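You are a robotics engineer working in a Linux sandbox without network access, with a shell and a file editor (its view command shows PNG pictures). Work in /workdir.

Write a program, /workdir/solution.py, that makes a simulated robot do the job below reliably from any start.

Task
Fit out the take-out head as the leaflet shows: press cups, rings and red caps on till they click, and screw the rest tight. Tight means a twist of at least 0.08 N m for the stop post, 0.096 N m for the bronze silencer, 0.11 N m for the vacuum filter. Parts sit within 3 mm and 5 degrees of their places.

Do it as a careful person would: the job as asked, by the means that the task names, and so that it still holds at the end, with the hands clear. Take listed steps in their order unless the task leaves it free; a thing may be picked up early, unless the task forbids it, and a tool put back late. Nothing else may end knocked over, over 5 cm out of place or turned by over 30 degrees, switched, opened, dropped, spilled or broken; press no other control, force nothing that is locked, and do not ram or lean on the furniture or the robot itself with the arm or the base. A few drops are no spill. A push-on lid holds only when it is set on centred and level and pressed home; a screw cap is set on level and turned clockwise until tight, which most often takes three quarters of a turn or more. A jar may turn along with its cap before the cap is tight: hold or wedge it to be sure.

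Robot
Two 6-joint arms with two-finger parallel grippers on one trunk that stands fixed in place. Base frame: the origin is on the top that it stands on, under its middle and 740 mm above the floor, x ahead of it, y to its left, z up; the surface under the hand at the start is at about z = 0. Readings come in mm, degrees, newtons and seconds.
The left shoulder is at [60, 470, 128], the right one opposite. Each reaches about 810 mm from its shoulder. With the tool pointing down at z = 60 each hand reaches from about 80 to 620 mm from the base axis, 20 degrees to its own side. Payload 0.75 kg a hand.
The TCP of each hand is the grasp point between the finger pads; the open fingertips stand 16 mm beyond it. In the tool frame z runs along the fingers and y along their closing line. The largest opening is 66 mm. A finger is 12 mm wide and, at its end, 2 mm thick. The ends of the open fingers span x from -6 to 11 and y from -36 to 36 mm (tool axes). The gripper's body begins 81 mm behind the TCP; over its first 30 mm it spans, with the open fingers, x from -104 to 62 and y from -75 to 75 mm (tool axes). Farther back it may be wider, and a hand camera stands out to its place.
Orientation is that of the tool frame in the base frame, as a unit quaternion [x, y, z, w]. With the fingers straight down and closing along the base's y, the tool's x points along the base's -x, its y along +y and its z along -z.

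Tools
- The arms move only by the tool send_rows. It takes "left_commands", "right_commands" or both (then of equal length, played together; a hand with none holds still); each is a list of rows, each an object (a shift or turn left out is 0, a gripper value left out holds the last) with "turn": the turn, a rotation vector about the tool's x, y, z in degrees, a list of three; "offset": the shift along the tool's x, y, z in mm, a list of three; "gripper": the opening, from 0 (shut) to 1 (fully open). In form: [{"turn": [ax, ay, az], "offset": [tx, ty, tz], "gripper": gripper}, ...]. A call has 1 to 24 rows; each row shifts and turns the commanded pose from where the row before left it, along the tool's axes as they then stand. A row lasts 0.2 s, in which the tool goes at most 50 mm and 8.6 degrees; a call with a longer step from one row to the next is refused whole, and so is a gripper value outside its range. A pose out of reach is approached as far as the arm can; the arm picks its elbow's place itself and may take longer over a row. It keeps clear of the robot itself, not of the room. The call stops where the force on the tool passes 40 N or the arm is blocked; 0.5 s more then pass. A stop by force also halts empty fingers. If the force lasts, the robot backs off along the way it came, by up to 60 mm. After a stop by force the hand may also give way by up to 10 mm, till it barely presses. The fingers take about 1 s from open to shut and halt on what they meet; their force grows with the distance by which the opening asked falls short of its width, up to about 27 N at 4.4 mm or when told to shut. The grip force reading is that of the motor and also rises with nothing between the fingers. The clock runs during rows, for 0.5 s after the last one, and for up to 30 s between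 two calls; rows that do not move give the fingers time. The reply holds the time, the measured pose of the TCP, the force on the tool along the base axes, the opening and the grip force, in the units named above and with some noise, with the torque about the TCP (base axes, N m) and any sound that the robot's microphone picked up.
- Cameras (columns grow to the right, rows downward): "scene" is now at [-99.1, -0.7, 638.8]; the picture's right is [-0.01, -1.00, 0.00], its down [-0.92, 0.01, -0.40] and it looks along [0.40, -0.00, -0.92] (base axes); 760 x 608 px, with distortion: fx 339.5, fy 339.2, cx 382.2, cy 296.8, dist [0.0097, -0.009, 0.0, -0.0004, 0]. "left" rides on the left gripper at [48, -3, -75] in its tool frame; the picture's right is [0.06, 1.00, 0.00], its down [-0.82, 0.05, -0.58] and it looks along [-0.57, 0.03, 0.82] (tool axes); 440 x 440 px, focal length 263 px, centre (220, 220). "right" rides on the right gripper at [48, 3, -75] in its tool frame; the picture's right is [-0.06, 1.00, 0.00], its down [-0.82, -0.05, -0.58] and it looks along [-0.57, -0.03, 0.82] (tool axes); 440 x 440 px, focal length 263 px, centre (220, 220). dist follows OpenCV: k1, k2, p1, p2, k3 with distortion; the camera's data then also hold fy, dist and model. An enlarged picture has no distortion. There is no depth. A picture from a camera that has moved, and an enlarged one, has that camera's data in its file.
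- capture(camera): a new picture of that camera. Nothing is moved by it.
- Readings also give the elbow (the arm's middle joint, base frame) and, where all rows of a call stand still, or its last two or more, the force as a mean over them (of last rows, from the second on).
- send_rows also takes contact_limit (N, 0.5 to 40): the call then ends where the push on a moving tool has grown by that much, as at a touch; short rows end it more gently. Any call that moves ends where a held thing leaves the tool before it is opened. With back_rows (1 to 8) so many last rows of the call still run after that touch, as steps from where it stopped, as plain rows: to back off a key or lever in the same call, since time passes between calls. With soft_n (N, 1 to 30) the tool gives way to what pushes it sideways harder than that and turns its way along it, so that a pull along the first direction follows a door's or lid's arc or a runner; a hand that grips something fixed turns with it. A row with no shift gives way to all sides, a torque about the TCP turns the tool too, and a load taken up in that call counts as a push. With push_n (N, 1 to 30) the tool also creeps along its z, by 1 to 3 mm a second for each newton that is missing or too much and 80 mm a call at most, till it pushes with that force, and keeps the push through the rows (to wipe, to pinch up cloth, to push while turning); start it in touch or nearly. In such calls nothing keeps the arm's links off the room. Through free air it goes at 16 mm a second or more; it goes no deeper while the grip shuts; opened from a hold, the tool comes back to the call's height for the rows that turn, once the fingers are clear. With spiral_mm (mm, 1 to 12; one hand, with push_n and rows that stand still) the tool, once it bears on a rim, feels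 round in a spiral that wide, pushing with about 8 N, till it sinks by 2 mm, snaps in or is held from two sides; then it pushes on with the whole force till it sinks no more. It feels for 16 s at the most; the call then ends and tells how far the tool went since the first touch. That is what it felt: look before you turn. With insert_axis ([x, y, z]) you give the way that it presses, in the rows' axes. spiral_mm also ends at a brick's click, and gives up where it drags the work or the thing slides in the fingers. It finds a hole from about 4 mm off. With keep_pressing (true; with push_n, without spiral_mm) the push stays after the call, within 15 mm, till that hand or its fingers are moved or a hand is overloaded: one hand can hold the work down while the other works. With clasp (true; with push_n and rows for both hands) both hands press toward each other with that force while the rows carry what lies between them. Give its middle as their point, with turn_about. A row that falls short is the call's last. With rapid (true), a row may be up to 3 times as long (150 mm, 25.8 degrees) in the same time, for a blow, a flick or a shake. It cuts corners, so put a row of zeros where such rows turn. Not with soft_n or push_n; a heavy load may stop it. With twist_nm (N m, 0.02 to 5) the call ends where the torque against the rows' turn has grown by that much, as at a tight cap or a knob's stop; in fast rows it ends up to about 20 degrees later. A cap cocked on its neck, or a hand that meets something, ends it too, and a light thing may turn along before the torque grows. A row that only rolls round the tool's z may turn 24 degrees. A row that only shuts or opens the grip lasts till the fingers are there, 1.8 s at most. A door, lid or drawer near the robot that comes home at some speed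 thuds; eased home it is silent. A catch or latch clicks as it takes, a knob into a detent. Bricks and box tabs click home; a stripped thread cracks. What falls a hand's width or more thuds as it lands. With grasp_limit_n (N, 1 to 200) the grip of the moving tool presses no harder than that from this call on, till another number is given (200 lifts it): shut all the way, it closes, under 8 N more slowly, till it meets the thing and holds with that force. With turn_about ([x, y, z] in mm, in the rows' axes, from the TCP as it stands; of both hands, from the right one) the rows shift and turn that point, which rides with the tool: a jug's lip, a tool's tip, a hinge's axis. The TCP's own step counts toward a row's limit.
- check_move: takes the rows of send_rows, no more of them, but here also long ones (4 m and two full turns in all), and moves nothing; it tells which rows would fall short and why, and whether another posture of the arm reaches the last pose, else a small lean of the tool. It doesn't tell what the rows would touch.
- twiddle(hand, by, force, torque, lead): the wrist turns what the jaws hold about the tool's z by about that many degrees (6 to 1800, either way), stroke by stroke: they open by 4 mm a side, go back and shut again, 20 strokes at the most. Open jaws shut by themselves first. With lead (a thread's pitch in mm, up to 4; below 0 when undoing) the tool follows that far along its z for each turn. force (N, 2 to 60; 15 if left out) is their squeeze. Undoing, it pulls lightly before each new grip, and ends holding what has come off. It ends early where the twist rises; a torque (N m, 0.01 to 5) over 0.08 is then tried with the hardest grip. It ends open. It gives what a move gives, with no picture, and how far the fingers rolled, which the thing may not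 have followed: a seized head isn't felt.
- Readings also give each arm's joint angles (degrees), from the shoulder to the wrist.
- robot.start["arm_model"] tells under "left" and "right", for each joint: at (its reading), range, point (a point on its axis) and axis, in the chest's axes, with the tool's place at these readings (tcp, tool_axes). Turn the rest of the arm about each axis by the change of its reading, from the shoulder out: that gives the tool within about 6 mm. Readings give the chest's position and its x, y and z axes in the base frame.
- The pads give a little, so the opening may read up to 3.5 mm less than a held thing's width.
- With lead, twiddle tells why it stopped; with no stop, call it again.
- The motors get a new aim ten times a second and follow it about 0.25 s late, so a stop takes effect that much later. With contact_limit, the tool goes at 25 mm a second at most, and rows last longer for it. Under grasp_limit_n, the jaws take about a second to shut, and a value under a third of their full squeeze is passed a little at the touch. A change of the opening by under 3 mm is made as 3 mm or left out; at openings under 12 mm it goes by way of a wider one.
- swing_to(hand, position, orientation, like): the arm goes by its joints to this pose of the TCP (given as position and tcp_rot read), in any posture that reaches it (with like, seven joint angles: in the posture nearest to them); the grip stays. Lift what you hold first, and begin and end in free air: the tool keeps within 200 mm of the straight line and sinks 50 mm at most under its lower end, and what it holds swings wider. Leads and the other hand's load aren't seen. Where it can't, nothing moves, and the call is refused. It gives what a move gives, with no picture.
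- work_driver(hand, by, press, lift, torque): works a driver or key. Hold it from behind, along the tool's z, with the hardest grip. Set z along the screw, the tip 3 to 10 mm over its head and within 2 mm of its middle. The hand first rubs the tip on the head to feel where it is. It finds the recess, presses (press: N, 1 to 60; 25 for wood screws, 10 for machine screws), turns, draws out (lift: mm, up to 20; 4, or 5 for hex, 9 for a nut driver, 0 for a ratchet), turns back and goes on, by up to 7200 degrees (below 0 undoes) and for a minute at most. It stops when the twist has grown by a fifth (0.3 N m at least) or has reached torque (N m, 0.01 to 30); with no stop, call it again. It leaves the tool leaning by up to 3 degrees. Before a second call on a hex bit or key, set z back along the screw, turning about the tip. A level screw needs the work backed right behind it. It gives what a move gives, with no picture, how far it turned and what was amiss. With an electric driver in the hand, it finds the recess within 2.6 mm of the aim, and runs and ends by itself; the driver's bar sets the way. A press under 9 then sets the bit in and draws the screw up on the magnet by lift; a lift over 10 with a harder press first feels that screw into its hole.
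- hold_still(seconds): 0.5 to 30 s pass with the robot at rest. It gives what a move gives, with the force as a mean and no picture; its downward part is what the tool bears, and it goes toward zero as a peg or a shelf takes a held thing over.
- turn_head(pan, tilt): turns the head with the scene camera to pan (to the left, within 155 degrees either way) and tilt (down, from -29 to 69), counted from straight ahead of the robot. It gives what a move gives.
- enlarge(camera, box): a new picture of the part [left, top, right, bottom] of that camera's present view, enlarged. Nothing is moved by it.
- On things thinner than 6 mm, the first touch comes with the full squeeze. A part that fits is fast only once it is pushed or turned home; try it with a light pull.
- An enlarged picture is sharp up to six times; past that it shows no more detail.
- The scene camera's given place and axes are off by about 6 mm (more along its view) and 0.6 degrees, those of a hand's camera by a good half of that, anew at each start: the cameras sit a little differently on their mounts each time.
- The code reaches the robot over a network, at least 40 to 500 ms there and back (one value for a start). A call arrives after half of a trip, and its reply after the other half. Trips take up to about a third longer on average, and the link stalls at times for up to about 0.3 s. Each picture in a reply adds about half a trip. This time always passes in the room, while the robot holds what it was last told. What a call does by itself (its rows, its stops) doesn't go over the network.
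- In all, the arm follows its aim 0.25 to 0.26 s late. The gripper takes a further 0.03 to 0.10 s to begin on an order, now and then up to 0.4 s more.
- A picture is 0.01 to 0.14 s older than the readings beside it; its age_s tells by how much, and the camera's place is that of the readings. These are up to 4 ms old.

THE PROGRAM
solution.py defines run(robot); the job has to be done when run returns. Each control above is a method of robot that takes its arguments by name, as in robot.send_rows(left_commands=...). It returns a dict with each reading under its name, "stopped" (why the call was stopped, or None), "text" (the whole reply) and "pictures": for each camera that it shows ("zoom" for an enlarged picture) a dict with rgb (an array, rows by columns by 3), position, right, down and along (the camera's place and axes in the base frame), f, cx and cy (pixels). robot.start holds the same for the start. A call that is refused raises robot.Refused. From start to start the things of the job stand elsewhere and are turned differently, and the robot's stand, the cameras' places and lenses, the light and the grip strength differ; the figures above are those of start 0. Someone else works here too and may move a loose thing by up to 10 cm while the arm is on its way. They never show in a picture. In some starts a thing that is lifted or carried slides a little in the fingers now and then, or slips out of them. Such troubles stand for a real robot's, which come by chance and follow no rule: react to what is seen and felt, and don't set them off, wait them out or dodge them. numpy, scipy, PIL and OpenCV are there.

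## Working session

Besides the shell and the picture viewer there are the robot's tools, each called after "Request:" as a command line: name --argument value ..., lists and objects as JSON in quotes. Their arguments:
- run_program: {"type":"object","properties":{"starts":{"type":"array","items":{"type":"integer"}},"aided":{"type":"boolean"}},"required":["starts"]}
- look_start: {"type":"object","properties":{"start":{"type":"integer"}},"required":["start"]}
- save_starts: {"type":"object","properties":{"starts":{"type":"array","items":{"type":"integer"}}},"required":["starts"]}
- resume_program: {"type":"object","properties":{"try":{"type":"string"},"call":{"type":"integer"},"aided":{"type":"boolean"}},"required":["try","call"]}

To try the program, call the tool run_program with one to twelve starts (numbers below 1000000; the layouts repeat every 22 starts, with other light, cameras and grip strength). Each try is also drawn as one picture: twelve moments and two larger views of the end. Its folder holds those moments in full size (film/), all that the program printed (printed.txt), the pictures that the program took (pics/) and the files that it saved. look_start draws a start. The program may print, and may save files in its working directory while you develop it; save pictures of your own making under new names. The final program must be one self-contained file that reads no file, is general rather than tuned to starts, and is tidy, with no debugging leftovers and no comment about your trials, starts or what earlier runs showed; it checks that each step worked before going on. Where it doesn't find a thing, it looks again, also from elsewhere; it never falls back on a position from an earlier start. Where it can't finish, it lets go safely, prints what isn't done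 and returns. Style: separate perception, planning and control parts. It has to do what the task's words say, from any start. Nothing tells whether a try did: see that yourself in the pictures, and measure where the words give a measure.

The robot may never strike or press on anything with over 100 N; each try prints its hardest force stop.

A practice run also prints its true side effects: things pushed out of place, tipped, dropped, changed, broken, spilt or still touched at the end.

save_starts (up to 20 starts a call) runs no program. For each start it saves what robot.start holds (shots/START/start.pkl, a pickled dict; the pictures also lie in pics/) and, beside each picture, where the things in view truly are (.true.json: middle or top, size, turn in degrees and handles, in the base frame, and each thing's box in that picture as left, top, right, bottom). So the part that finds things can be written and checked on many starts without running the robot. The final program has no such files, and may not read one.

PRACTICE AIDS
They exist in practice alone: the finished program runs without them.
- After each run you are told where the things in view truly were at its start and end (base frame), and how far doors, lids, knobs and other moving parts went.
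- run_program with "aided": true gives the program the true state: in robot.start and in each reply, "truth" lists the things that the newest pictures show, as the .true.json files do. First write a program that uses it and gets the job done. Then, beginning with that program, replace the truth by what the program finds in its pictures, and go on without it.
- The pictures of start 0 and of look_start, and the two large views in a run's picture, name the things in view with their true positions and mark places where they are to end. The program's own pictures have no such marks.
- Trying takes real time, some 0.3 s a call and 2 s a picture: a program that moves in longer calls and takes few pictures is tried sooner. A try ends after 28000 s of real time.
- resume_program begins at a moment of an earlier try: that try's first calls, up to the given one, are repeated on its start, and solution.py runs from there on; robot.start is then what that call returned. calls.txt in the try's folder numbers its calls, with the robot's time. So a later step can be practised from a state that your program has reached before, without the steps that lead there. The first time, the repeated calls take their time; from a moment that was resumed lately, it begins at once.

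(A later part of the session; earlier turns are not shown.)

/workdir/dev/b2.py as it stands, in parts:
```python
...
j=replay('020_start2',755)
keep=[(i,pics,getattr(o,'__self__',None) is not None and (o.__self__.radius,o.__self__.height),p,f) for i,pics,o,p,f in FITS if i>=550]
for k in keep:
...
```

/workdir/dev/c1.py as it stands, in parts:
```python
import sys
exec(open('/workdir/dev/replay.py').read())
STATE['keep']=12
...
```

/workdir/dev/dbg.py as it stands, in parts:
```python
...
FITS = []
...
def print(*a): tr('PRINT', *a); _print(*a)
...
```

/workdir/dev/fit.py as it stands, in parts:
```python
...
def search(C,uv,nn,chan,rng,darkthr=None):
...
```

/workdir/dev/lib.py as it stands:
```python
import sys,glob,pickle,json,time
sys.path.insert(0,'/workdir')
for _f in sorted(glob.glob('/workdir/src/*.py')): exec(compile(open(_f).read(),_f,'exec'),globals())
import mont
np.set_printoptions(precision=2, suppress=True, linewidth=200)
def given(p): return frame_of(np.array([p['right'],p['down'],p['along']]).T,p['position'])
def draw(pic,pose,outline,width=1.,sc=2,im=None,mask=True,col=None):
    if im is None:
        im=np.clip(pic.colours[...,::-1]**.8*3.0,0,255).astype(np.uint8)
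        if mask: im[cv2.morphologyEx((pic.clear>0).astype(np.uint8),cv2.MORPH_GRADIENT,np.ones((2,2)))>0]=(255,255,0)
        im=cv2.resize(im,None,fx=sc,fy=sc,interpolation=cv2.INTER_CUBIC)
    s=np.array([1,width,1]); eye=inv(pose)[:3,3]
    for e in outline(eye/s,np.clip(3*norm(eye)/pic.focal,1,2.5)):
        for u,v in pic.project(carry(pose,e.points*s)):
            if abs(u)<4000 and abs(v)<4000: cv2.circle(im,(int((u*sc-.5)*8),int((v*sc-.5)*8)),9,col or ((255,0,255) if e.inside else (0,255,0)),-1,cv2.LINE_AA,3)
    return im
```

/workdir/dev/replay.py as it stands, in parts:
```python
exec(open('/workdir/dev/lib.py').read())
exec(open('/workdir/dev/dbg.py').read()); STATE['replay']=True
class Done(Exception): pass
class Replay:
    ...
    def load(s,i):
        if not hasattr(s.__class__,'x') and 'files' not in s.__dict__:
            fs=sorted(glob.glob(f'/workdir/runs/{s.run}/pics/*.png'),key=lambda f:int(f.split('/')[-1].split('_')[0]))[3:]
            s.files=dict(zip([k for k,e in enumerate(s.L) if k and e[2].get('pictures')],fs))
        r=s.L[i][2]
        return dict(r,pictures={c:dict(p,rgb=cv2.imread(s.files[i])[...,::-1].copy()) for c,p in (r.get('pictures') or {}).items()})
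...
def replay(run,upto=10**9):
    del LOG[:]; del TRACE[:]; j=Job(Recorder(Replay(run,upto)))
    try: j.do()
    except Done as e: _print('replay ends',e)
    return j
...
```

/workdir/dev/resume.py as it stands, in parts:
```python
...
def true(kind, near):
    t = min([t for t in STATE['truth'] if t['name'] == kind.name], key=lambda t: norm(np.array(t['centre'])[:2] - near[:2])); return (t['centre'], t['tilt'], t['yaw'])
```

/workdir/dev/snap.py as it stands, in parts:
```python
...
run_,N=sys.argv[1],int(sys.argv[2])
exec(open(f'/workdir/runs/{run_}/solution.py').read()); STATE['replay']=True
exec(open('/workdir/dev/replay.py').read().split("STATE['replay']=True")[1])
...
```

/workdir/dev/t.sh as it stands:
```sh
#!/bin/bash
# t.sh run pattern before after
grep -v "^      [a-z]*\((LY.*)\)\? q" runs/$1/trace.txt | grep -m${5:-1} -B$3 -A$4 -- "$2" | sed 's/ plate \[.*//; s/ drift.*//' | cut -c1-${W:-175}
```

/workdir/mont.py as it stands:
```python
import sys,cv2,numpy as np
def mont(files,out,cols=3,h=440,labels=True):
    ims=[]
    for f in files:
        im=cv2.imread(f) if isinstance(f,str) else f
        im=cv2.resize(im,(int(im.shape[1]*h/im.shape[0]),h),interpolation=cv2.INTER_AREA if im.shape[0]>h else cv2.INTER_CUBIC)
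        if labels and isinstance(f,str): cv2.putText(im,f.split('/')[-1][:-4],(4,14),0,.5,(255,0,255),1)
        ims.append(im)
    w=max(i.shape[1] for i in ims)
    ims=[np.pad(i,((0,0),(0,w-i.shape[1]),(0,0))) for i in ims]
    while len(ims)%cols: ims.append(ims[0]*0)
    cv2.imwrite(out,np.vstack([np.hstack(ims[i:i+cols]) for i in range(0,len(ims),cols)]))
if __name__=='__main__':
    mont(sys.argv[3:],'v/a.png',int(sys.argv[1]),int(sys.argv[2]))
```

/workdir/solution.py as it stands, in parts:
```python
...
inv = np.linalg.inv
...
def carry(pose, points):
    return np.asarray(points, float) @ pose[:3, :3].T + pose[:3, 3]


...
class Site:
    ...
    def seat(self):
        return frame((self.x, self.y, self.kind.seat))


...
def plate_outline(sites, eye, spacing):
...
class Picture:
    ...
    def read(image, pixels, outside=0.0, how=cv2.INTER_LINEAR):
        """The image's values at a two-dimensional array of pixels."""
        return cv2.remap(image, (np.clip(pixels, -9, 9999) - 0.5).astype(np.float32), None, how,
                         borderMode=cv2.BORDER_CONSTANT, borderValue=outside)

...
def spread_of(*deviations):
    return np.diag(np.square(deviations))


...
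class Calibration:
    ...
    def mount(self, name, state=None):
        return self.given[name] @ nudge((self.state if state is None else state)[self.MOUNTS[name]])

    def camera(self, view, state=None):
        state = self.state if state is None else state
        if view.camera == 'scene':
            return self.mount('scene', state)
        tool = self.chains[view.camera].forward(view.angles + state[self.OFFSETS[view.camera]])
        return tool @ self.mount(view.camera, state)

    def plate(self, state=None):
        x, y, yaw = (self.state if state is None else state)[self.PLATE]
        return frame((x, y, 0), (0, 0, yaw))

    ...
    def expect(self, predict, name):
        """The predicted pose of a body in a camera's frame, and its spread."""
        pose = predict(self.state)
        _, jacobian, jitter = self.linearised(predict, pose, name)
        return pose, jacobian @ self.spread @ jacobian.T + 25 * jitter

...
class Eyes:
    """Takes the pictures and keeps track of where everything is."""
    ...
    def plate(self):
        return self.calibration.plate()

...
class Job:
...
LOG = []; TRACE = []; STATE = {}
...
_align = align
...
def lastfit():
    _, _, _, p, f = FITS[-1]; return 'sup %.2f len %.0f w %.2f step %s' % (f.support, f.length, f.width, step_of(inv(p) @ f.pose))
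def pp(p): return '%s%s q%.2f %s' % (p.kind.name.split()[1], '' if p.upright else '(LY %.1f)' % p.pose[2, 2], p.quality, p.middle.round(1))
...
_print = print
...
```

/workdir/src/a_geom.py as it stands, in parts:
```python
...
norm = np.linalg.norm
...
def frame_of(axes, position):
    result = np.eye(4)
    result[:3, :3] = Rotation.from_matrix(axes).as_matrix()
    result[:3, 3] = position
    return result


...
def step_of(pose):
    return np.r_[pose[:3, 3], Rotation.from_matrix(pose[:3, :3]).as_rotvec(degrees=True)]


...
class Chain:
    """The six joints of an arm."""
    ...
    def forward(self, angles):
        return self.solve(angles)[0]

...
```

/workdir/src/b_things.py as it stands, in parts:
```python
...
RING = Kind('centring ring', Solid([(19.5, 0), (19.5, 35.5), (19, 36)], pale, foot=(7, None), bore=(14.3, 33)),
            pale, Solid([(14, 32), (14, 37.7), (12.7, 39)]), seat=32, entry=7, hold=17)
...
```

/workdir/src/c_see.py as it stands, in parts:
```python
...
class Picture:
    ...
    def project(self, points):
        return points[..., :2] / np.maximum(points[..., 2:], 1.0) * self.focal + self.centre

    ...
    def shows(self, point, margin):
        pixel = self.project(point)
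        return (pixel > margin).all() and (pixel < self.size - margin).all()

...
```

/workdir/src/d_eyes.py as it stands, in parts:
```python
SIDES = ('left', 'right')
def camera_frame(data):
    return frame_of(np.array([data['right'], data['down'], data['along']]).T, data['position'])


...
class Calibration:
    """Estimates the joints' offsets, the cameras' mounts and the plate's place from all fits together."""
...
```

```bash
cd /workdir && cat > dev/c3.py <<'E'
import sys,re
run_=sys.argv[1]
exec(open(f'/workdir/runs/{run_}/solution.py').read()); STATE['replay']=True
exec(open('/workdir/dev/replay.py').read().split("STATE['replay']=True")[1])
import builtins; print=lambda *a:None
_sh=Eyes.sight_held; cur={}
_lu=Job.line_up
def lu(j,arm,site,roll): cur['site']=site; cur['n']=0; r=_lu(j,arm,site,roll); cur['site']=None; return r
Job.line_up=lu
def sh(e,view,arm):
    _sh(e,view,arm)
    s=cur.get('site')
    if not s: return
    cur['n']+=1
    if cur['n']==1: return
    C=e.calibration
    pred=lambda st: inv(C.camera(view,st))@C.plate(st)
    pose,spread=C.expect(pred,view.camera)
    f=_align(view.pictures,lambda eye,sp: plate_outline(e.sites,eye,sp),pose,spread+spread_of(2,2,0.1,0.01,0.01,0.01),(4,3,2,1.2,.8))
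    m=C.mount(arm.side); a=carry(m@pose,s.seat[:3,3]); b=carry(m@f.pose,s.seat[:3,3])
    _print(len(LOG)-1,arm.side,s.kind.name,'sup %.2f len %.0f'%(f.support,f.length),'site moved in tool frame',b-a,'foot-site',arm.held.pose[:3,3]-b)
Eyes.sight_held=sh
j=replay(run_,int(sys.argv[2]))
E
python3 dev/c3.py 021_start9 600 & python3 dev/c3.py 021_start0 500 > /tmp/o; wait; cat /tmp/o
```

```text
Traceback (most recent call last):
  File "/workdir/dev/c3.py", line 23, in <module>
    j=replay(run_,int(sys.argv[2]))
  File "<string>", line 20, in replay
  File "<string>", line 1543, in do
  File "<string>", line 1351, in prepare
  File "<string>", line 1239, in glide
  File "<string>", line 1236, in follow
  File "<string>", line 1212, in send
  File "<string>", line 1576, in call
  File "<string>", line 16, in call
  File "<string>", line 8, in load
NameError: name 'glob' is not defined. Did you forget to import 'glob'?
Traceback (most recent call last):
  File "/workdir/dev/c3.py", line 23, in <module>
    j=replay(run_,int(sys.argv[2]))
  File "<string>", line 20, in replay
  File "<string>", line 1543, in do
  File "<string>", line 1351, in prepare
  File "<string>", line 1239, in glide
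  File "<string>", line 1236, in follow
  File "<string>", line 1212, in send
  File "<string>", line 1576, in call
  File "<string>", line 16, in call
  File "<string>", line 8, in load
NameError: name 'glob' is not defined. Did you forget to import 'glob'?
```

```bash
cd /workdir && sed -i 's/^import sys,re/import sys,re,glob/' dev/c3.py; python3 dev/c3.py 021_start9 600 & python3 dev/c3.py 021_start0 500 > /tmp/o; wait; cat /tmp/o
```

```text
130 right suction cup sup 0.00 len 0 site moved in tool frame [ 0.39 -0.12  0.05] foot-site [ -0.03   1.76 -11.65]
216 right suction cup sup 0.00 len 0 site moved in tool frame [0.06 0.19 0.02] foot-site [ -0.2    2.19 -12.18]
288 right suction cup sup 0.75 len 15 site moved in tool frame [ 1.1   0.4  -0.08] foot-site [ -1.59   2.23 -12.27]
351 right centring ring sup 1.00 len 69 site moved in tool frame [ 0.33 -0.13 -0.27] foot-site [ -0.64   1.87 -33.64]
389 right centring ring sup 1.00 len 71 site moved in tool frame [-0.48 -0.29  0.11] foot-site [  6.91   1.55 -32.95]
430 right centring ring sup 0.99 len 95 site moved in tool frame [-0.2   0.07  0.12] foot-site [ -0.16   2.1  -33.9 ]
474 right centring ring sup 1.00 len 22 site moved in tool frame [-0.04 -0.21 -0.01] foot-site [ -0.81   1.98 -34.71]
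543 right blanking cap sup 0.98 len 51 site moved in tool frame [-0.16 -0.44 -0.07] foot-site [ -0.1    2.23 -12.63]
replay ends (601, 'send_rows')
106 right suction cup sup 0.98 len 47 site moved in tool frame [-0.24  0.25  0.11] foot-site [ -0.01  -1.37 -11.73]
159 left suction cup sup 0.75 len 40 site moved in tool frame [ 0.09 -0.25 -0.2 ] foot-site [ -1.28  -1.16 -15.29]
172 left suction cup sup 0.63 len 38 site moved in tool frame [-0.13 -0.15 -0.34] foot-site [ -1.48  -0.1  -12.84]
177 left suction cup sup 0.81 len 29 site moved in tool frame [-1.37 -0.57 -0.61] foot-site [  1.12   0.08 -12.58]
205 left suction cup sup 1.00 len 51 site moved in tool frame [-0.27 -0.09 -0.38] foot-site [ -0.11  -0.01 -13.14]
242 left suction cup sup 0.97 len 40 site moved in tool frame [-0.42 -0.16 -0.18] foot-site [ -0.41   0.19 -13.4 ]
283 right centring ring sup 1.00 len 126 site moved in tool frame [ 0.38 -0.07 -0.15] foot-site [ -0.11  -1.33 -33.15]
332 right centring ring sup 1.00 len 140 site moved in tool frame [0.04 0.1  0.02] foot-site [ -0.71  -1.21 -33.52]
378 right centring ring sup 1.00 len 124 site moved in tool frame [-0.3  -0.19 -0.21] foot-site [  0.02  -1.5  -33.44]
451 left centring ring sup 1.00 len 114 site moved in tool frame [ 0.21 -0.1  -0.08] foot-site [ -1.21   0.23 -32.22]
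494 left blanking cap sup 0.98 len 43 site moved in tool frame [ 0.08 -0.2   0.01] foot-site [ -0.64   0.24 -13.13]
replay ends (501, 'send_rows')
```

```bash
cd /workdir && cat > dev/c4.py <<'E'
exec(open('/workdir/dev/lib.py').read())
for run in ('021_start9','021_start0','021_start12','021_start3'):
    L=pickle.load(open(f'runs/{run}/log.pkl','rb')); S=L[0][2]; C=Calibration(S)
    for side in SIDES:
        T=frame_of(Rotation.from_quat(S[side+'_tcp_rot']).as_matrix(),S[side+'_position'])
        print(run,side,'model vs reading',step_of(inv(T)@C.chains[side].tool),'cam in reading',step_of(inv(T)@camera_frame(S['pictures'][side])), 'cam in model',step_of(C.given[side])[:3])
        d=[];last=None
        for n,kw,r in L[1:]:
            if side+'_position' in r: last=frame_of(Rotation.from_quat(r[side+'_tcp_rot']).as_matrix(),r[side+'_position'])
            if kw.get('camera')==side: d.append(step_of(inv(last)@camera_frame(next(iter(r['pictures'].values())))))
        print('     later',np.median(d,0),np.std(d,0))
print(S['pictures']['left'].keys(), S['arm_model']['left']); print([k for k in L[10][2]], L[10][0], L[10][2]['text'][:300])
E
python3 dev/c4.py
```

```text
021_start9 left model vs reading [-0.1  -0.1  -0.1  -0.06 -0.07 -0.06] cam in reading [ 47.38  -2.71 -73.45 -28.23 -26.41  83.59] cam in model [ 47.39  -2.48 -73.41]
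     later [ 47.76  -2.35 -73.76 -28.07 -26.4   83.66] [0.38 0.29 0.37 0.08 0.09 0.06]
021_start9 right model vs reading [ 0.   -0.1  -0.3  -0.06  0.03 -0.03] cam in reading [ 48.91   1.65 -75.41 -26.94 -28.41  90.24] cam in model [ 48.94   1.85 -75.09]
     later [ 49.08   3.58 -75.16 -26.92 -28.57  90.22] [0.63 0.59 0.36 0.07 0.07 0.05]
021_start0 left model vs reading [-0.07 -0.08 -0.    0.05  0.02  0.05] cam in reading [ 48.59  -3.05 -74.13 -27.97 -26.5   83.63] cam in model [ 48.68  -3.09 -74.12]
     later [ 48.13  -3.39 -73.77 -28.07 -26.46  83.6 ] [0.33 0.29 0.4  0.06 0.04 0.04]
021_start0 right model vs reading [-0.11 -0.08  0.1  -0.04  0.04  0.01] cam in reading [ 46.94   3.64 -75.38 -26.82 -28.47  90.23] cam in model [ 47.11   3.76 -75.44]
     later [ 46.87   2.16 -75.19 -26.87 -28.47  90.21] [0.82 0.61 0.24 0.08 0.07 0.04]
021_start12 left model vs reading [ 0.29 -0.16  0.   -0.05  0.   -0.04] cam in reading [ 47.59  -2.91 -74.15 -28.07 -26.48  83.63] cam in model [ 47.31  -2.65 -74.15]
     later [ 47.91  -2.51 -73.81 -28.1  -26.47  83.68] [0.4  0.33 0.51 0.06 0.07 0.06]
021_start12 right model vs reading [ 0.05 -0.07  0.   -0.02  0.03 -0.03] cam in reading [ 48.95   2.2  -75.04 -26.83 -28.55  90.22] cam in model [ 48.95   2.32 -75.01]
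     later [ 49.11   3.32 -74.81 -26.8  -28.55  90.26] [0.52 0.5  0.57 0.1  0.07 0.06]
021_start3 left model vs reading [ 0.1  -0.1  -0.1  -0.05 -0.01 -0.01] cam in reading [ 48.04  -3.45 -73.93 -28.1  -26.35  83.62] cam in model [ 47.92  -3.27 -73.85]
     later [ 47.69  -3.08 -73.9  -28.04 -26.45  83.59] [0.28 0.27 0.64 0.07 0.06 0.05]
021_start3 right model vs reading [ 0.2   0.1   0.   -0.02  0.02  0.06] cam in reading [ 48.55   4.15 -75.23 -26.82 -28.49  90.26] cam in model [ 48.38   4.02 -75.21]
     later [ 47.37   3.72 -75.02 -26.86 -28.45  90.2 ] [0.46 0.58 0.5  0.08 0.06 0.06]
dict_keys(['position', 'right', 'down', 'along', 'f', 'cx', 'cy', 'age_s', 'rgb']) {'at': [50.49, 9.27, 0.0, 77.71, 0.04, 93.57, 50.34], 'range': [[-175.0, 175.0], [-104.0, 70.0], [0.0, 0.0], [2.0, 178.0], [-175.0, 175.0], [-105.0, 126.0], [-175.0, 175.0]], 'point': [[60.0, 470.0, -48.0], [60.0, 470.0, 0.0], [60.0, 470.0, 0.0], [128.1, 387.4, 286.5], [255.2, 233.3, 297.1], [318.8, 156.2, 302.3], [318.1, 157.0, 197.6]], 'axis': [[0.0, 0.0, -1.0], [0.7715, 0.6362, 0.0], [0.0, 0.0, 0.0], [0.7715, 0.6362, 0.0], [-0.6354, 0.7704, -0.0527], [0.7715, 0.6362, -0.0007], [0.0066, -0.0069, 1.0]], 'slides': [False, False, False, False, False, False, False], 'tcp': [317.5, 157.6, 102.6], 'tool_axes': [[-1.0, 0.0017, 0.0058], [0.0018, 1.0, 0.0069], [-0.0058, 0.0069, -1.0]]}
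['stopped', 'text', '2.00 times; it has an f, cx and cy of its own', 'truth', 'pictures'] enlarge 2.00 times; it has an f, cx and cy of its own
```

```bash
cd /workdir && cat > dev/c4.py <<'E'
exec(open('/workdir/dev/lib.py').read())
for run in ('021_start9','021_start0','021_start12','021_start3'):
    L=pickle.load(open(f'runs/{run}/log.pkl','rb')); S=L[0][2]; C=Calibration(S)
    for side in SIDES:
        d=[];A=[];J=[];last=None;ch=C.chains[side]; RR=[]
        for n,kw,r in L[0:]:
            if side+'_position' in r: last=frame_of(Rotation.from_quat(r[side+'_tcp_rot']).as_matrix(),r[side+'_position']); q=np.array(r[side+'_joint angles'])[Chain.JOINTS]
            if kw.get('camera')==side or n=='start':
                p=r['pictures'][side] if n=='start' else next(iter(r['pictures'].values()))
                d.append(step_of(inv(last)@camera_frame(p))); A.append(np.c_[np.eye(3),last[:3,:3].T]); J.append(step_of(inv(last)@ch.forward(q)))
        d=np.array(d); A=np.vstack(A); x=np.linalg.lstsq(A.T@A+np.diag([0,0,0,1e-2,1e-2,1e-2]),A.T@d[:,:3].ravel(),rcond=None)[0]; res=(d[:,:3].ravel()-A@x).reshape(-1,3)
        print(run,side,x,'res',res.std(0),'start',res[0],'joints vs reading',np.mean(J,0),np.std(J,0))
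E
python3 dev/c4.py
```

```text
021_start9 left [ 47.88  -2.84 -74.65   0.56   0.25  -0.87] res [0.14 0.16 0.37] start [ 0.07 -0.1   0.34] joints vs reading [-0.05 -0.02 -0.2   0.    0.01 -0.01] [0.27 0.24 0.22 0.06 0.06 0.05]
021_start9 right [ 47.95   2.92 -74.75  -0.83  -1.12   0.5 ] res [0.17 0.17 0.36] start [ 0.13 -0.14 -0.18] joints vs reading [ 0.07 -0.16 -0.14  0.   -0.01  0.01] [0.3  0.22 0.22 0.06 0.06 0.05]
021_start0 left [ 47.86  -2.9  -74.25  -0.59  -0.06  -0.36] res [0.25 0.18 0.4 ] start [ 0.15 -0.09 -0.24] joints vs reading [ 0.01  0.13  0.12 -0.01  0.01 -0.04] [0.26 0.27 0.28 0.05 0.06 0.05]
021_start0 right [ 47.96   2.85 -74.16   0.88   0.99   1.06] res [0.16 0.17 0.21] start [-0.14 -0.19 -0.14] joints vs reading [-0.04 -0.13  0.16 -0.    0.01 -0.01] [0.28 0.23 0.25 0.07 0.07 0.06]
021_start12 left [ 47.95  -2.88 -74.51   0.54   0.13  -0.68] res [0.18 0.22 0.51] start [ 0.19 -0.15 -0.31] joints vs reading [-0.08 -0.2   0.06 -0.02 -0.02 -0.03] [0.28 0.25 0.22 0.05 0.06 0.06]
021_start12 right [ 48.23   2.87 -74.19  -0.78  -0.76   0.7 ] res [0.19 0.25 0.56] start [-0.06  0.1  -0.17] joints vs reading [ 0.06  0.04  0.13 -0.01  0.01 -0.02] [0.27 0.2  0.28 0.06 0.07 0.05]
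021_start3 left [ 47.97  -2.9  -74.31   0.01  -0.43  -0.37] res [0.2  0.17 0.63] start [ 0.08 -0.12  0.01] joints vs reading [ 0.06 -0.05  0.02  0.01  0.01 -0.02] [0.28 0.25 0.29 0.05 0.07 0.06]
021_start3 right [ 47.99   2.91 -74.52  -0.38   0.99   0.64] res [0.21 0.26 0.48] start [ 0.16  0.24 -0.07] joints vs reading [-0.04  0.12 -0.02 -0.   -0.01 -0.01] [0.2  0.22 0.22 0.06 0.06 0.05]
```

```bash
cd /workdir && cat > dev/c5.py <<'E'
exec(open('/workdir/dev/lib.py').read())
for run in ('021_start9','021_start0','021_start12','021_start3'):
    L=pickle.load(open(f'runs/{run}/log.pkl','rb')); d=[];e=[]
    for (n,kw,r),(n2,kw2,r2) in zip(L,L[1:]):
        if kw.get('camera') in SIDES and kw2.get('camera')==kw.get('camera'):
            a,b=[camera_frame(next(iter(x['pictures'].values()))) for x in (r,r2)]; d.append(np.r_[b[:3,3]-a[:3,3],step_of(inv(a)@b)[3:]])
    for k in range(1,len(L)-2):
        if L[k][0]=='send_rows' and L[k+1][1].get('camera') in SIDES:
            s=L[k+1][1]['camera']; m=k+1
            while m<len(L) and L[m][0]!='send_rows': m+=1
            if m<len(L) and 'gripper' in L[m][1].get(s+'_commands',[{}])[0]: e.append(np.array(L[m][2][s+'_position'])-L[k][2][s+'_position'])
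    d=np.array(d); print(run,d.mean(0),d.std(0),abs(d).max(0),'| after grip',np.mean(e,0),np.std(e,0))
E
python3 dev/c5.py
```

```text
021_start9 [ 0.    0.01  0.01 -0.    0.    0.  ] [0.02 0.11 0.17 0.02 0.01 0.01] [0.1  0.4  0.4  0.09 0.01 0.02] | after grip [ 0.44  0.02 -0.39] [0.47 0.54 1.2 ]
021_start0 [0.01 0.   0.01 0.   0.   0.  ] [0.03 0.04 0.12 0.01 0.01 0.  ] [0.1  0.1  0.3  0.02 0.01 0.01] | after grip [0.27 0.05 0.22] [0.34 0.51 1.39]
021_start12 [ 0.02 -0.01 -0.   -0.01  0.    0.  ] [0.06 0.1  0.29 0.04 0.02 0.01] [0.1  0.2  0.5  0.09 0.04 0.03] | after grip [ 0.25  0.07 -0.51] [0.53 0.58 0.95]
021_start3 [ 0.03  0.02  0.03 -0.01  0.    0.  ] [0.06 0.08 0.28 0.04 0.01 0.01] [0.2  0.3  1.3  0.18 0.02 0.03] | after grip [ 0.37 -0.08 -0.21] [0.42 0.64 1.36]
```

```bash
cd /workdir && python3 - <<'E'
import re,glob,json,collections
for f in sorted(glob.glob('runs/021_*/trace.txt')):
    for blk in re.split(r'\n(?=#\d+ fit ==)',open(f).read())[1:]:
        r=re.findall(r'roll (-?\d+) roll (-?\d+) tz (\S+) z (\S+)',blk)
        if r:
            fw=[x for x in r if int(x[0])>5]; bk=[x for x in r if int(x[0])<0]; sm=[x for x in r if int(x[0])==5]
            g=re.findall(r'sight_fitted gap (\S{1,4})',blk)
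            print(f.split('/')[1][9:],re.search(r'=+ \w+ (\w+)',blk).group(1)[:4],'fw',' '.join(x[2] for x in fw),'| back',bk[0][2] if bk else '','| 5:',' '.join(x[2]+'@'+x[1] for x in sm),'gap',g)
S=collections.defaultdict(list)
for n in range(22):
    for f in glob.glob(f'shots/{n}/**/*scene*.true.json',recursive=True):
        d=json.load(open(f)); d=d if isinstance(d,list) else d.get('things',d)
        for t in d:
            if not any(k in t['name'] for k in ('cup','ring','cap','post','silencer','filter','plate','leaflet')): S[n].append((t['name'],t.get('centre') or t.get('middle')))
print(dict(S))
E
```

```text
0 sile fw 0.10 0.07 -0.01 0.02 -0.17 | back -0.01 | 5: 0.22@-41 0.20@-46 0.24@-51 gap ['0.21']
0 filt fw -0.06 0.05 0.11 0.05 -0.21 | back -0.08 | 5: 0.19@3 0.27@-1 gap ['0.52']
0 post fw 0.11 0.00 0.00 -0.05 0.05 -0.10 | back -0.02 | 5: 0.19@101 0.28@96 gap ['-0.7']
0 post fw 0.04 0.03 0.06 0.06 0.02 -0.13 | back 0.02 | 5: 0.16@-21 0.21@-26 gap ['-0.3']
10 sile fw 0.09 0.01 0.09 0.02 -0.12 | back -0.03 | 5: 0.29@-44 gap ['0.43']
10 filt fw -0.02 0.02 0.06 0.10 -0.07 | back 0.00 | 5: 0.17@-15 0.18@-20 0.19@-25 0.18@-30 0.40@-34 gap ['0.12']
12 sile fw -0.02 0.02 0.07 0.01 -0.21 | back 0.05 | 5: 0.25@-6 gap ['0.20']
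12 filt fw 0.05 0.00 0.05 0.07 -0.16 | back 0.03 | 5: 0.10@-15 0.17@-20 0.21@-25 0.23@-30 0.54@-33 gap ['0.21']
12 post fw 0.08 -0.03 -0.01 0.02 -0.14 | back -0.03 | 5: 0.15@-14 0.29@-18 gap ['-0.0']
12 post fw 0.05 -0.03 0.08 0.07 0.01 -0.07 | back -0.05 | 5: 0.13@74 0.16@69 0.15@64 0.27@59 gap ['0.10']
19 sile fw 0.03 0.01 0.03 0.10 -0.13 | back -0.02 | 5: 0.12@-12 0.18@-16 0.16@-21 0.24@-26 gap ['0.31']
19 filt fw 0.08 | back  | 5: 0.12@55 0.12@50 0.15@45 0.13@40 0.14@34 0.05@29 gap ['5.19']
19 post fw 0.00 0.05 0.09 0.03 -0.14 | back -0.05 | 5: 0.17@-76 0.28@-81 gap ['0.51']
19 post fw 0.10 0.04 -0.02 -0.03 -0.06 -0.13 | back -0.02 | 5: 0.19@-47 0.25@-52 gap ['-0.5']
20 sile fw 0.04 0.06 0.05 0.04 -0.17 | back -0.01 | 5: 0.25@-12 gap ['0.39']
20 filt fw 0.03 0.02 -0.04 0.00 -0.19 | back 0.06 | 5: 0.23@-13 0.25@-18 0.22@-23 0.34@-28 gap ['0.11']
20 post fw -0.01 0.01 0.02 0.11 -0.20 | back 0.03 | 5: 0.22@-10 gap ['0.27']
20 post fw -0.02 -0.03 0.10 0.04 -0.03 -0.06 | back -0.01 | 5: 0.19@-1 0.22@-6 gap ['-0.4']
3 sile fw -0.01 0.03 0.04 -0.01 -0.29 | back -0.14 | 5: 0.17@-27 0.14@-32 0.29@-36 gap ['0.53']
3 filt fw 0.05 0.09 0.07 0.06 -0.23 | back -0.03 | 5: 0.20@-17 0.20@-22 0.24@-27 0.49@-30 gap ['0.34']
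3 post fw 0.10 -0.05 -0.01 -0.05 -0.11 | back 0.00 | 5: 0.12@-22 0.15@-27 0.17@-32 0.24@-37 gap ['0.35']
3 post fw 0.07 0.06 0.00 0.01 0.04 -0.15 | back -0.01 | 5: 0.20@16 0.19@10 0.25@6 gap ['0.30']
9 sile fw 0.01 0.07 0.13 0.01 -0.12 | back -0.06 | 5: 0.30@-25 gap ['0.23']
9 filt fw 0.01 0.10 0.03 0.01 -0.14 | back -0.02 | 5: 0.12@-15 0.22@-20 0.23@-25 0.29@-29 gap ['0.42']
9 post fw 0.01 0.00 0.03 0.05 -0.03 -0.19 | back -0.06 | 5: 0.11@57 0.14@52 0.12@47 0.13@42 0.31@38 gap ['-0.2']
9 post fw 0.03 0.00 0.00 0.06 0.02 -0.07 | back 0.06 | 5: 0.12@2 0.15@-2 0.18@-7 0.25@-12 gap ['-0.6']
{2: [('insulating tape', [580.0, -520.0, 10.0])], 3: [('insulating tape', [580.0, -570.0, 10.0])], 7: [('insulating tape', [580.0, -470.0, 10.0])], 8: [('insulating tape', [580.0, -470.0, 10.0])], 9: [('insulating tape', [580.0, -570.0, 10.0])], 14: [('insulating tape', [580.0, -520.0, 10.0])], 15: [('insulating tape', [580.0, -470.0, 10.0])], 16: [('insulating tape', [580.0, -570.0, 10.0])], 17: [('insulating tape', [580.0, -520.0, 10.0])], 18: [('insulating tape', [580.0, -520.0, 10.0])], 19: [('insulating tape', [580.0, -470.0, 10.0])]}
```

```bash
cd /workdir && cat > dev/c6.py <<'E'
exec(open('/workdir/dev/replay.py').read())
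STATE['keep']=400
j=replay('021_start16',400)
n=0
for i,pics,outline,p,f in FITS:
    if getattr(outline,'__self__',None) is RING.solid and f.support>0.9 and (i>330 or n<2):
        n+=1; pic=pics[-1] if pics[-1].shows(f.pose[:3,3],10) else pics[1] if len(pics)>1 else pics[0]
        eye=inv(f.pose)[:3,3]; a0=np.arctan2(eye[1],eye[0]); an=a0+np.radians(np.arange(-35,36,5)); hs=np.arange(1,36,.5)
        P=np.stack([np.stack([19.5*np.cos(an),19.5*np.sin(an),0*an+h],-1) for h in hs]); L=pic.read(pic.colours,pic.project(carry(f.pose,P))).mean((1,2))
        _print(i,'dist %.0f elev %.0f f %.0f'%(norm(eye),np.degrees(np.arctan2(eye[2],norm(eye[:2]))),pic.focal),L[:20].round().astype(int),L[-16::2].round().astype(int))
E
python3 dev/c6.py | tail -14; W=260 dev/t.sh 021_start8 "robot's body" 6 8
```

```text
replay ends (401, 'send_rows')
5 dist 716 elev 61 f 788 [120 124 128 129 128 124 117 108  98  89  85  86  95 107 120 132 141 146 149 150] [173 174 174 175 175 176 183 202]
5 dist 763 elev 55 f 788 [121 126 130 132 132 130 124 114 101  88  81  82  89 103 118 131 141 147 149 150] [172 173 173 174 174 174 181 200]
340 dist 163 elev 71 f 526 [133 137 140 142 143 143 140 135 128 119 112 109 113 122 133 144 152 157 159 159] [174 174 174 174 175 175 177 188]
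346 dist 146 elev -69 f 263 [200 197 193 190 188 187 186 185 184 184 184 183 183 183 183 182 182 182 181 181] [144 144 143 142 139 134 126 117]
346 dist 179 elev 73 f 263 [131 134 137 139 140 142 143 143 144 144 144 144 145 146 148 150 153 155 157 159] [183 184 184 186 189 194 202 213]
350 dist 121 elev 65 f 526 [122 125 127 128 129 130 131 128 117  97  76  68  81 105 127 138 140 141 141 142] [156 156 157 158 158 158 158 161]
359 dist 121 elev 66 f 526 [182 183 184 185 185 180 167 142 113  97 102 128 158 178 185 186 185 184 184 184] [180 180 180 179 179 178 178 178]
361 dist 121 elev 66 f 526 [170 171 172 173 173 167 152 128 102  91 103 131 158 174 180 181 180 180 181 181] [182 181 181 181 181 181 181 181]
382 dist 158 elev 71 f 526 [111 112 113 114 115 115 113 110 105  97  91  87  87  93 101 111 118 123 125 127] [153 155 156 157 158 159 160 175]
388 dist 147 elev -68 f 263 [188 184 181 178 176 174 173 173 172 172 172 171 171 171 170 170 170 169 169 169] [133 132 132 131 128 123 116 108]
388 dist 181 elev 72 f 263 [123 126 128 130 131 131 131 132 132 132 132 133 135 137 139 141 143 145 147 149] [171 172 173 174 177 183 191 203]
390 dist 123 elev 66 f 526 [135 137 137 137 137 138 137 131 116  93  76  75  95 122 139 147 148 148 148 148] [166 167 167 168 169 170 171 174]
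400 dist 122 elev 66 f 526 [174 174 175 175 174 169 155 130 105  91 100 126 152 169 175 175 174 174 174 174] [172 172 171 170 170 170 170 169]
#520 pick right silencer q0.98 [  9.7 -77.4  18.9]
   #521 plan_route n 17 clr 52 to [230.   0. 230.   0.   0.   0.]
   #523 reachable (-150.0, 20.0) clr 11.7 rank 0
   #523 plan_route n 20 clr 21 to [ 391.   97.  135. -150.    0.   20.]
   #525 settle miss [-1.22  0.14 -1.27]
   #526 sight_around silencer q0.98 [  7.7 -77.2  19.1] moved [-2.01  0.22  0.25] n=4
      >> #527 ["right hand out of reach, approached as far as the arm can: row 3 (row 3: the arm would meet the robot's body; short by 8.0 mm and 0.0 degrees)"]
PRINT the right arm was stopped: out of reach; looking again
   #530 plan_route n 20 clr 20 to [230.   0. 230.   0.   0.   0.]
   #534 sight_plate scene True sup 0.97 len 878 w 1.00 step [-0.68 -0.46  0.29 -0.06  0.32 -0.05]
   #534 survey
#535 fit =========== bronze silencer (36, -72) t=838
#535 pick right silencer q0.85 [  9.1 -77.5  18.7]
   #536 reachable (150.0, 20.0) clr 11.6 rank 0
   #536 plan_route n 36 clr 16 to [391.  98. 135. 150.   0.  20.]
```

```bash
cd /workdir && W=200 dev/t.sh 021_start9 "#389 sight_held" 4 5; grep -h sight_held runs/021_*/trace.txt | awk '{for(i=1;i<=NF;i++) if($i=="sup") print $(i+1)}' | sort | uniq -c | awk '{printf "%s:%s ",$2,$1}'; echo; grep sight_held runs/021_*/trace.txt | python3 -c "
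import sys,re,numpy as np
for l in sys.stdin:
    s=np.array(re.search(r'step \[(.*)\]',l).group(1).split(),float)
    if np.linalg.norm(s[:3])>2.6 or abs(s[4])>4: print(l[9:170].strip().replace('/trace.txt:  ',''))"
```

```text
   #385 settle miss [-3.36 -1.06  2.52]
   #387 sight_held foot [-2.97 -0.51 32.5 ] pivot 10.7 sup 0.99 len 147 w 1.00 step [ 0.48 -0.51  0.47 -0.02 -0.74 -0.  ]
   #387 sight_plate right True sup 0.98 len 364 w 1.00 step [-0.82 -0.   -0.66 -0.01  0.2   0.04]
   #388 settle miss [-0.01 -0.02 -0.16]
   #389 sight_held foot [-2.99 -0.54 32.56] pivot 10.8 sup 0.99 len 148 w 1.00 step [ 0.01 -0.03 -0.06 -0.1  -0.04 -0.  ]
   #390 bear {'sink': 5.0} [ 0.48 -0.06 28.69] F [-0.7, 2.9, 5.6] w 37.7
   #391 bear {'sink': 5.0} [ 0.66 -0.07 24.39] F [0.4, 3.1, 6.1] w 37.7
   #392 bear {'sink': 5.0} [ 0.83 -0.08 20.2 ] F [1.3, 2.5, 5.7] w 37.7
   #393 bear {'sink': 5.0} [ 0.7   0.01 15.4 ] F [0.5, 2.2, 5.3] w 37.7
   #394 bear {'sink': 5.0} [ 0.87  0.39 10.41] F [-0.4, 3.0, 5.8] w 37.7
0.54:1 0.55:2 0.56:3 0.57:1 0.58:1 0.59:3 0.60:2 0.61:3 0.62:1 0.63:2 0.64:3 0.65:2 0.66:1 0.69:1 0.70:3 0.71:3 0.73:1 0.74:2 0.75:6 0.76:2 0.77:3 0.78:1 0.79:4 0.80:3 0.81:1 0.82:5 0.83:5 0.84:4 0.85:5 0.86:9 0.87:9 0.88:9 0.89:8 0.90:10 0.91:8 0.92:11 0.93:11 0.94:6 0.95:6 0.96:7 0.97:12 0.98:16 0.99:28 1.00:38 
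start0 #159 sight_held foot [ 1.09  0.07 18.95] pivot -2.3 sup 0.93 len 89 w 0.71 step [0.1  0.13 2.82 0.15 0.31 0.  ]
start19 #635 sight_held foot [-1.03 -0.11 20.54] pivot 5.5 sup 1.00 len 42 w 1.00 step [ 0.79 -0.11  4.54  0.18 -5.49 -0.  ]
start19 #641 sight_held foot [-3.86 -0.1  24.93] pivot 5.9 sup 0.88 len 38 w 1.00 step [ 2.4  -0.01 -4.64  0.28 -0.43 -0.  ]
start3 #199 sight_held foot [ 0.78 -0.27 17.84] pivot -2.1 sup 0.85 len 85 w 1.01 step [0.08 0.07 3.5  0.59 0.14 0.  ]
```

```bash
cd /workdir && for f in runs/021_*/trace.txt; do awk '/fit ====/{k=$5} /sight_held/{for(i=1;i<=NF;i++) if($i=="sup" && $(i+1)<0.7) print FILENAME, k, $(i+1)}' $f; done | awk '{print $1,$2}' | sort | uniq -c; W=170 dev/t.sh 021_start19 "#635 sight_held" 8 12; cat > dev/c1.py <<'E'
import sys,glob
run_=sys.argv[1]; want=list(map(int,sys.argv[2:]))
exec(open(f'/workdir/runs/{run_}/solution.py').read()); STATE['replay']=True
exec(open('/workdir/dev/replay.py').read().split("STATE['replay']=True")[1])
exec('def draw'+open('/workdir/dev/lib.py').read().split('def draw')[1])
ims=[]
_sh=Eyes.sight_held
def sh(e,v,a):
    try: _sh(e,v,a)
    finally:
        if len(LOG)-1 in want:
            i,pics,outline,p,f=FITS[-1]; ims.append(draw(pics[-1],f.pose,outline,f.width,sc=2))
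Eyes.sight_held=sh
j=replay(run_,max(want))
cv2.imwrite('v/a.png',np.hstack([cv2.resize(i,(600,600)) for i in ims]))
E
python3 dev/c1.py 021_start19 635 641
```

```text
      2 runs/021_start0/trace.txt filter
      2 runs/021_start0/trace.txt silencer
      1 runs/021_start10/trace.txt cap
      2 runs/021_start10/trace.txt filter
      2 runs/021_start10/trace.txt silencer
      2 runs/021_start12/trace.txt filter
      2 runs/021_start12/trace.txt silencer
      2 runs/021_start20/trace.txt filter
      1 runs/021_start20/trace.txt post
      2 runs/021_start20/trace.txt silencer
      2 runs/021_start3/trace.txt filter
      2 runs/021_start3/trace.txt silencer
      2 runs/021_start9/trace.txt filter
      2 runs/021_start9/trace.txt silencer
   #624 settle miss [-0.32 -1.2   0.52]
   #625 sight_around post q0.93 [252.6   1.2  20.7] moved [ 0.58  1.24 -0.32] n=2
   #626 settle miss [-0.32 -0.39 -0.01]
   #627 sight_again post q0.93 [253.3   0.8  21.2] sup 0.68 len 100 w 1.00 step [ 0.69 -0.48  0.52 -0.1   0.16  0.  ]
   #629 pick w 17.6 held [-0.24 -0.   25.08]
   #629 plan_stroke (np.int64(120), np.int64(-120))
   #629 plan_route n 8 clr 38 to [413.  76. 135. 120.   0.   0.]
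   #633 settle miss [-0.95 -0.4   0.13]
   #635 sight_held foot [-1.03 -0.11 20.54] pivot 5.5 sup 1.00 len 42 w 1.00 step [ 0.79 -0.11  4.54  0.18 -5.49 -0.  ]
   #635 sight_plate right True sup 0.93 len 135 w 1.00 step [ 0.4  -0.54 -0.67 -0.2  -0.08 -0.1 ]
   #640 settle miss [-0.06  0.18 -0.54]
   #641 sight_held foot [-3.86 -0.1  24.93] pivot 5.9 sup 0.88 len 38 w 1.00 step [ 2.4  -0.01 -4.64  0.28 -0.43 -0.  ]
   #645 settle miss [-0.34 -0.15  0.15]
   #646 sight_held foot [-3.99 -0.1  25.2 ] pivot 5.8 sup 1.00 len 43 w 1.00 step [ 0.1   0.   -0.28  0.03  0.11 -0.  ]
   #647 bear {'sink': 2.5} [-0.52  0.    7.55] F [-1.4, -0.5, 9.8] w 17.6
   #648 bear {'sink': 2.5} [-0.71  0.1   7.26] F [-1.7, -0.9, 12.0] w 17.6
   #649 bear {'sink': 1.0, 'force': 2.0} [-1.04  0.1   7.03] F [-1.8, 2.1, 12.1] w 17.6
   #650 roll 240 roll -119 tz 0.00 z 59.6 w 17.9
   #653 roll -240 roll 120 tz -0.05 z 59.8 w 28.9
   #655 roll 240 roll -119 tz 0.05 z 59.4 w 17.9
   #657 roll -240 roll 120 tz 0.02 z 59.5 w 28.1
the vacuum filter is not home; looking again
replay ends (642, 'send_rows')
```

View /workdir/v/a.png

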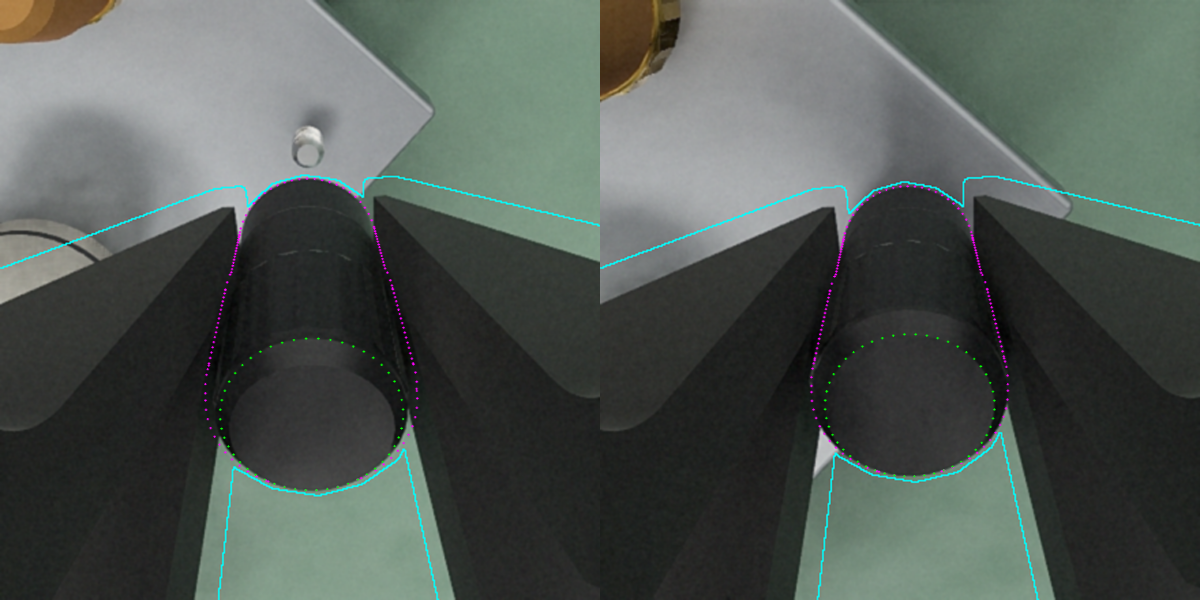

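```bash
cd /workdir && cat > dev/c7.py <<'E'
import glob,sys,pickle,numpy as np
from scipy.spatial.transform import Rotation as R
np.set_printoptions(precision=0,suppress=True,linewidth=200)
for f in sorted(glob.glob(f'runs/{sys.argv[1]}*/log.pkl')):
    L=pickle.load(open(f,'rb')); last={}; pos={}
    for i,(n,kw,r) in enumerate(L):
        if n!='send_rows' or 'truth' not in r: continue
        for t in r['truth']:
            pass
        for s in ('left','right'):
            p=np.array(r[s+'_position']); M=R.from_quat(r[s+'_tcp_rot']).as_matrix()
            t=min([t for t in r['truth'] if 'plate' not in t['name']],key=lambda t:np.linalg.norm(t['centre']-p))
            held=r[s+'_grip_force']>8 and r[s+'_grip_width']>5 and np.linalg.norm(t['centre']-p)<40
            cur=(M.T@(t['centre']-p),t['tilt'],i,p[2],t['name']) if held else None
            o=last.get(s)
            if o and cur and (abs(cur[0][2]-o[0][2])>2.6 or abs(cur[1]-o[1])>=4) and min(p[2],o[3])>0 and len(kw.get(s+'_commands',[]))>2 and 'twist_nm' not in kw: print(f.split('/')[1][9:],i,s[0],t['name'].split()[1],'d',cur[0]-o[0],'tilt',o[1],cur[1],'z %.0f->%.0f'%(o[3],p[2]))
            if o and not held and not any('gripper' in c for c in kw.get(s+'_commands',[])): print(f.split('/')[1][9:],i,s[0],o[4],'LOST',r['stopped'])
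            last[s]=cur
E
python3 dev/c7.py 021
```

```text
0 148 l cup d [-1. -0. -4.] tilt 2 1 z 106->77
10 206 l cup d [-1. -1.  3.] tilt 1 2 z 137->138
10 244 l cup d [-1. -3.  3.] tilt 0 1 z 135->138
16 407 r ring d [-1.  0.  5.] tilt 0 2 z 107->98
16 414 r ring d [12. -5.  5.] tilt 2 3 z 133->135
19 566 l filter d [-13.   8.  -4.] tilt 1 0 z 136->137
19 636 r post d [ 0. -1.  0.] tilt 1 5 z 100->64
19 638 r post d [ 0. -0.  1.] tilt 6 0 z 72->60
3 195 l cup d [-0.  0. -3.] tilt 0 0 z 73->87
3 352 r ring d [2. 4. 3.] tilt 0 0 z 140->142
3 398 r ring d [-9.  3.  4.] tilt 0 2 z 138->136
3 456 r ring d [-5.  3.  3.] tilt 0 1 z 137->135
8 63 l cup d [-0.  0.  3.] tilt 0 1 z 137->136
8 103 l cup d [-2. -0.  4.] tilt 1 1 z 136->136
9 243 l cup d [ 0.  2. -3.] tilt 1 0 z 137->133
9 708 l filter d [ 8. 11. -3.] tilt 0 0 z 133->126
```

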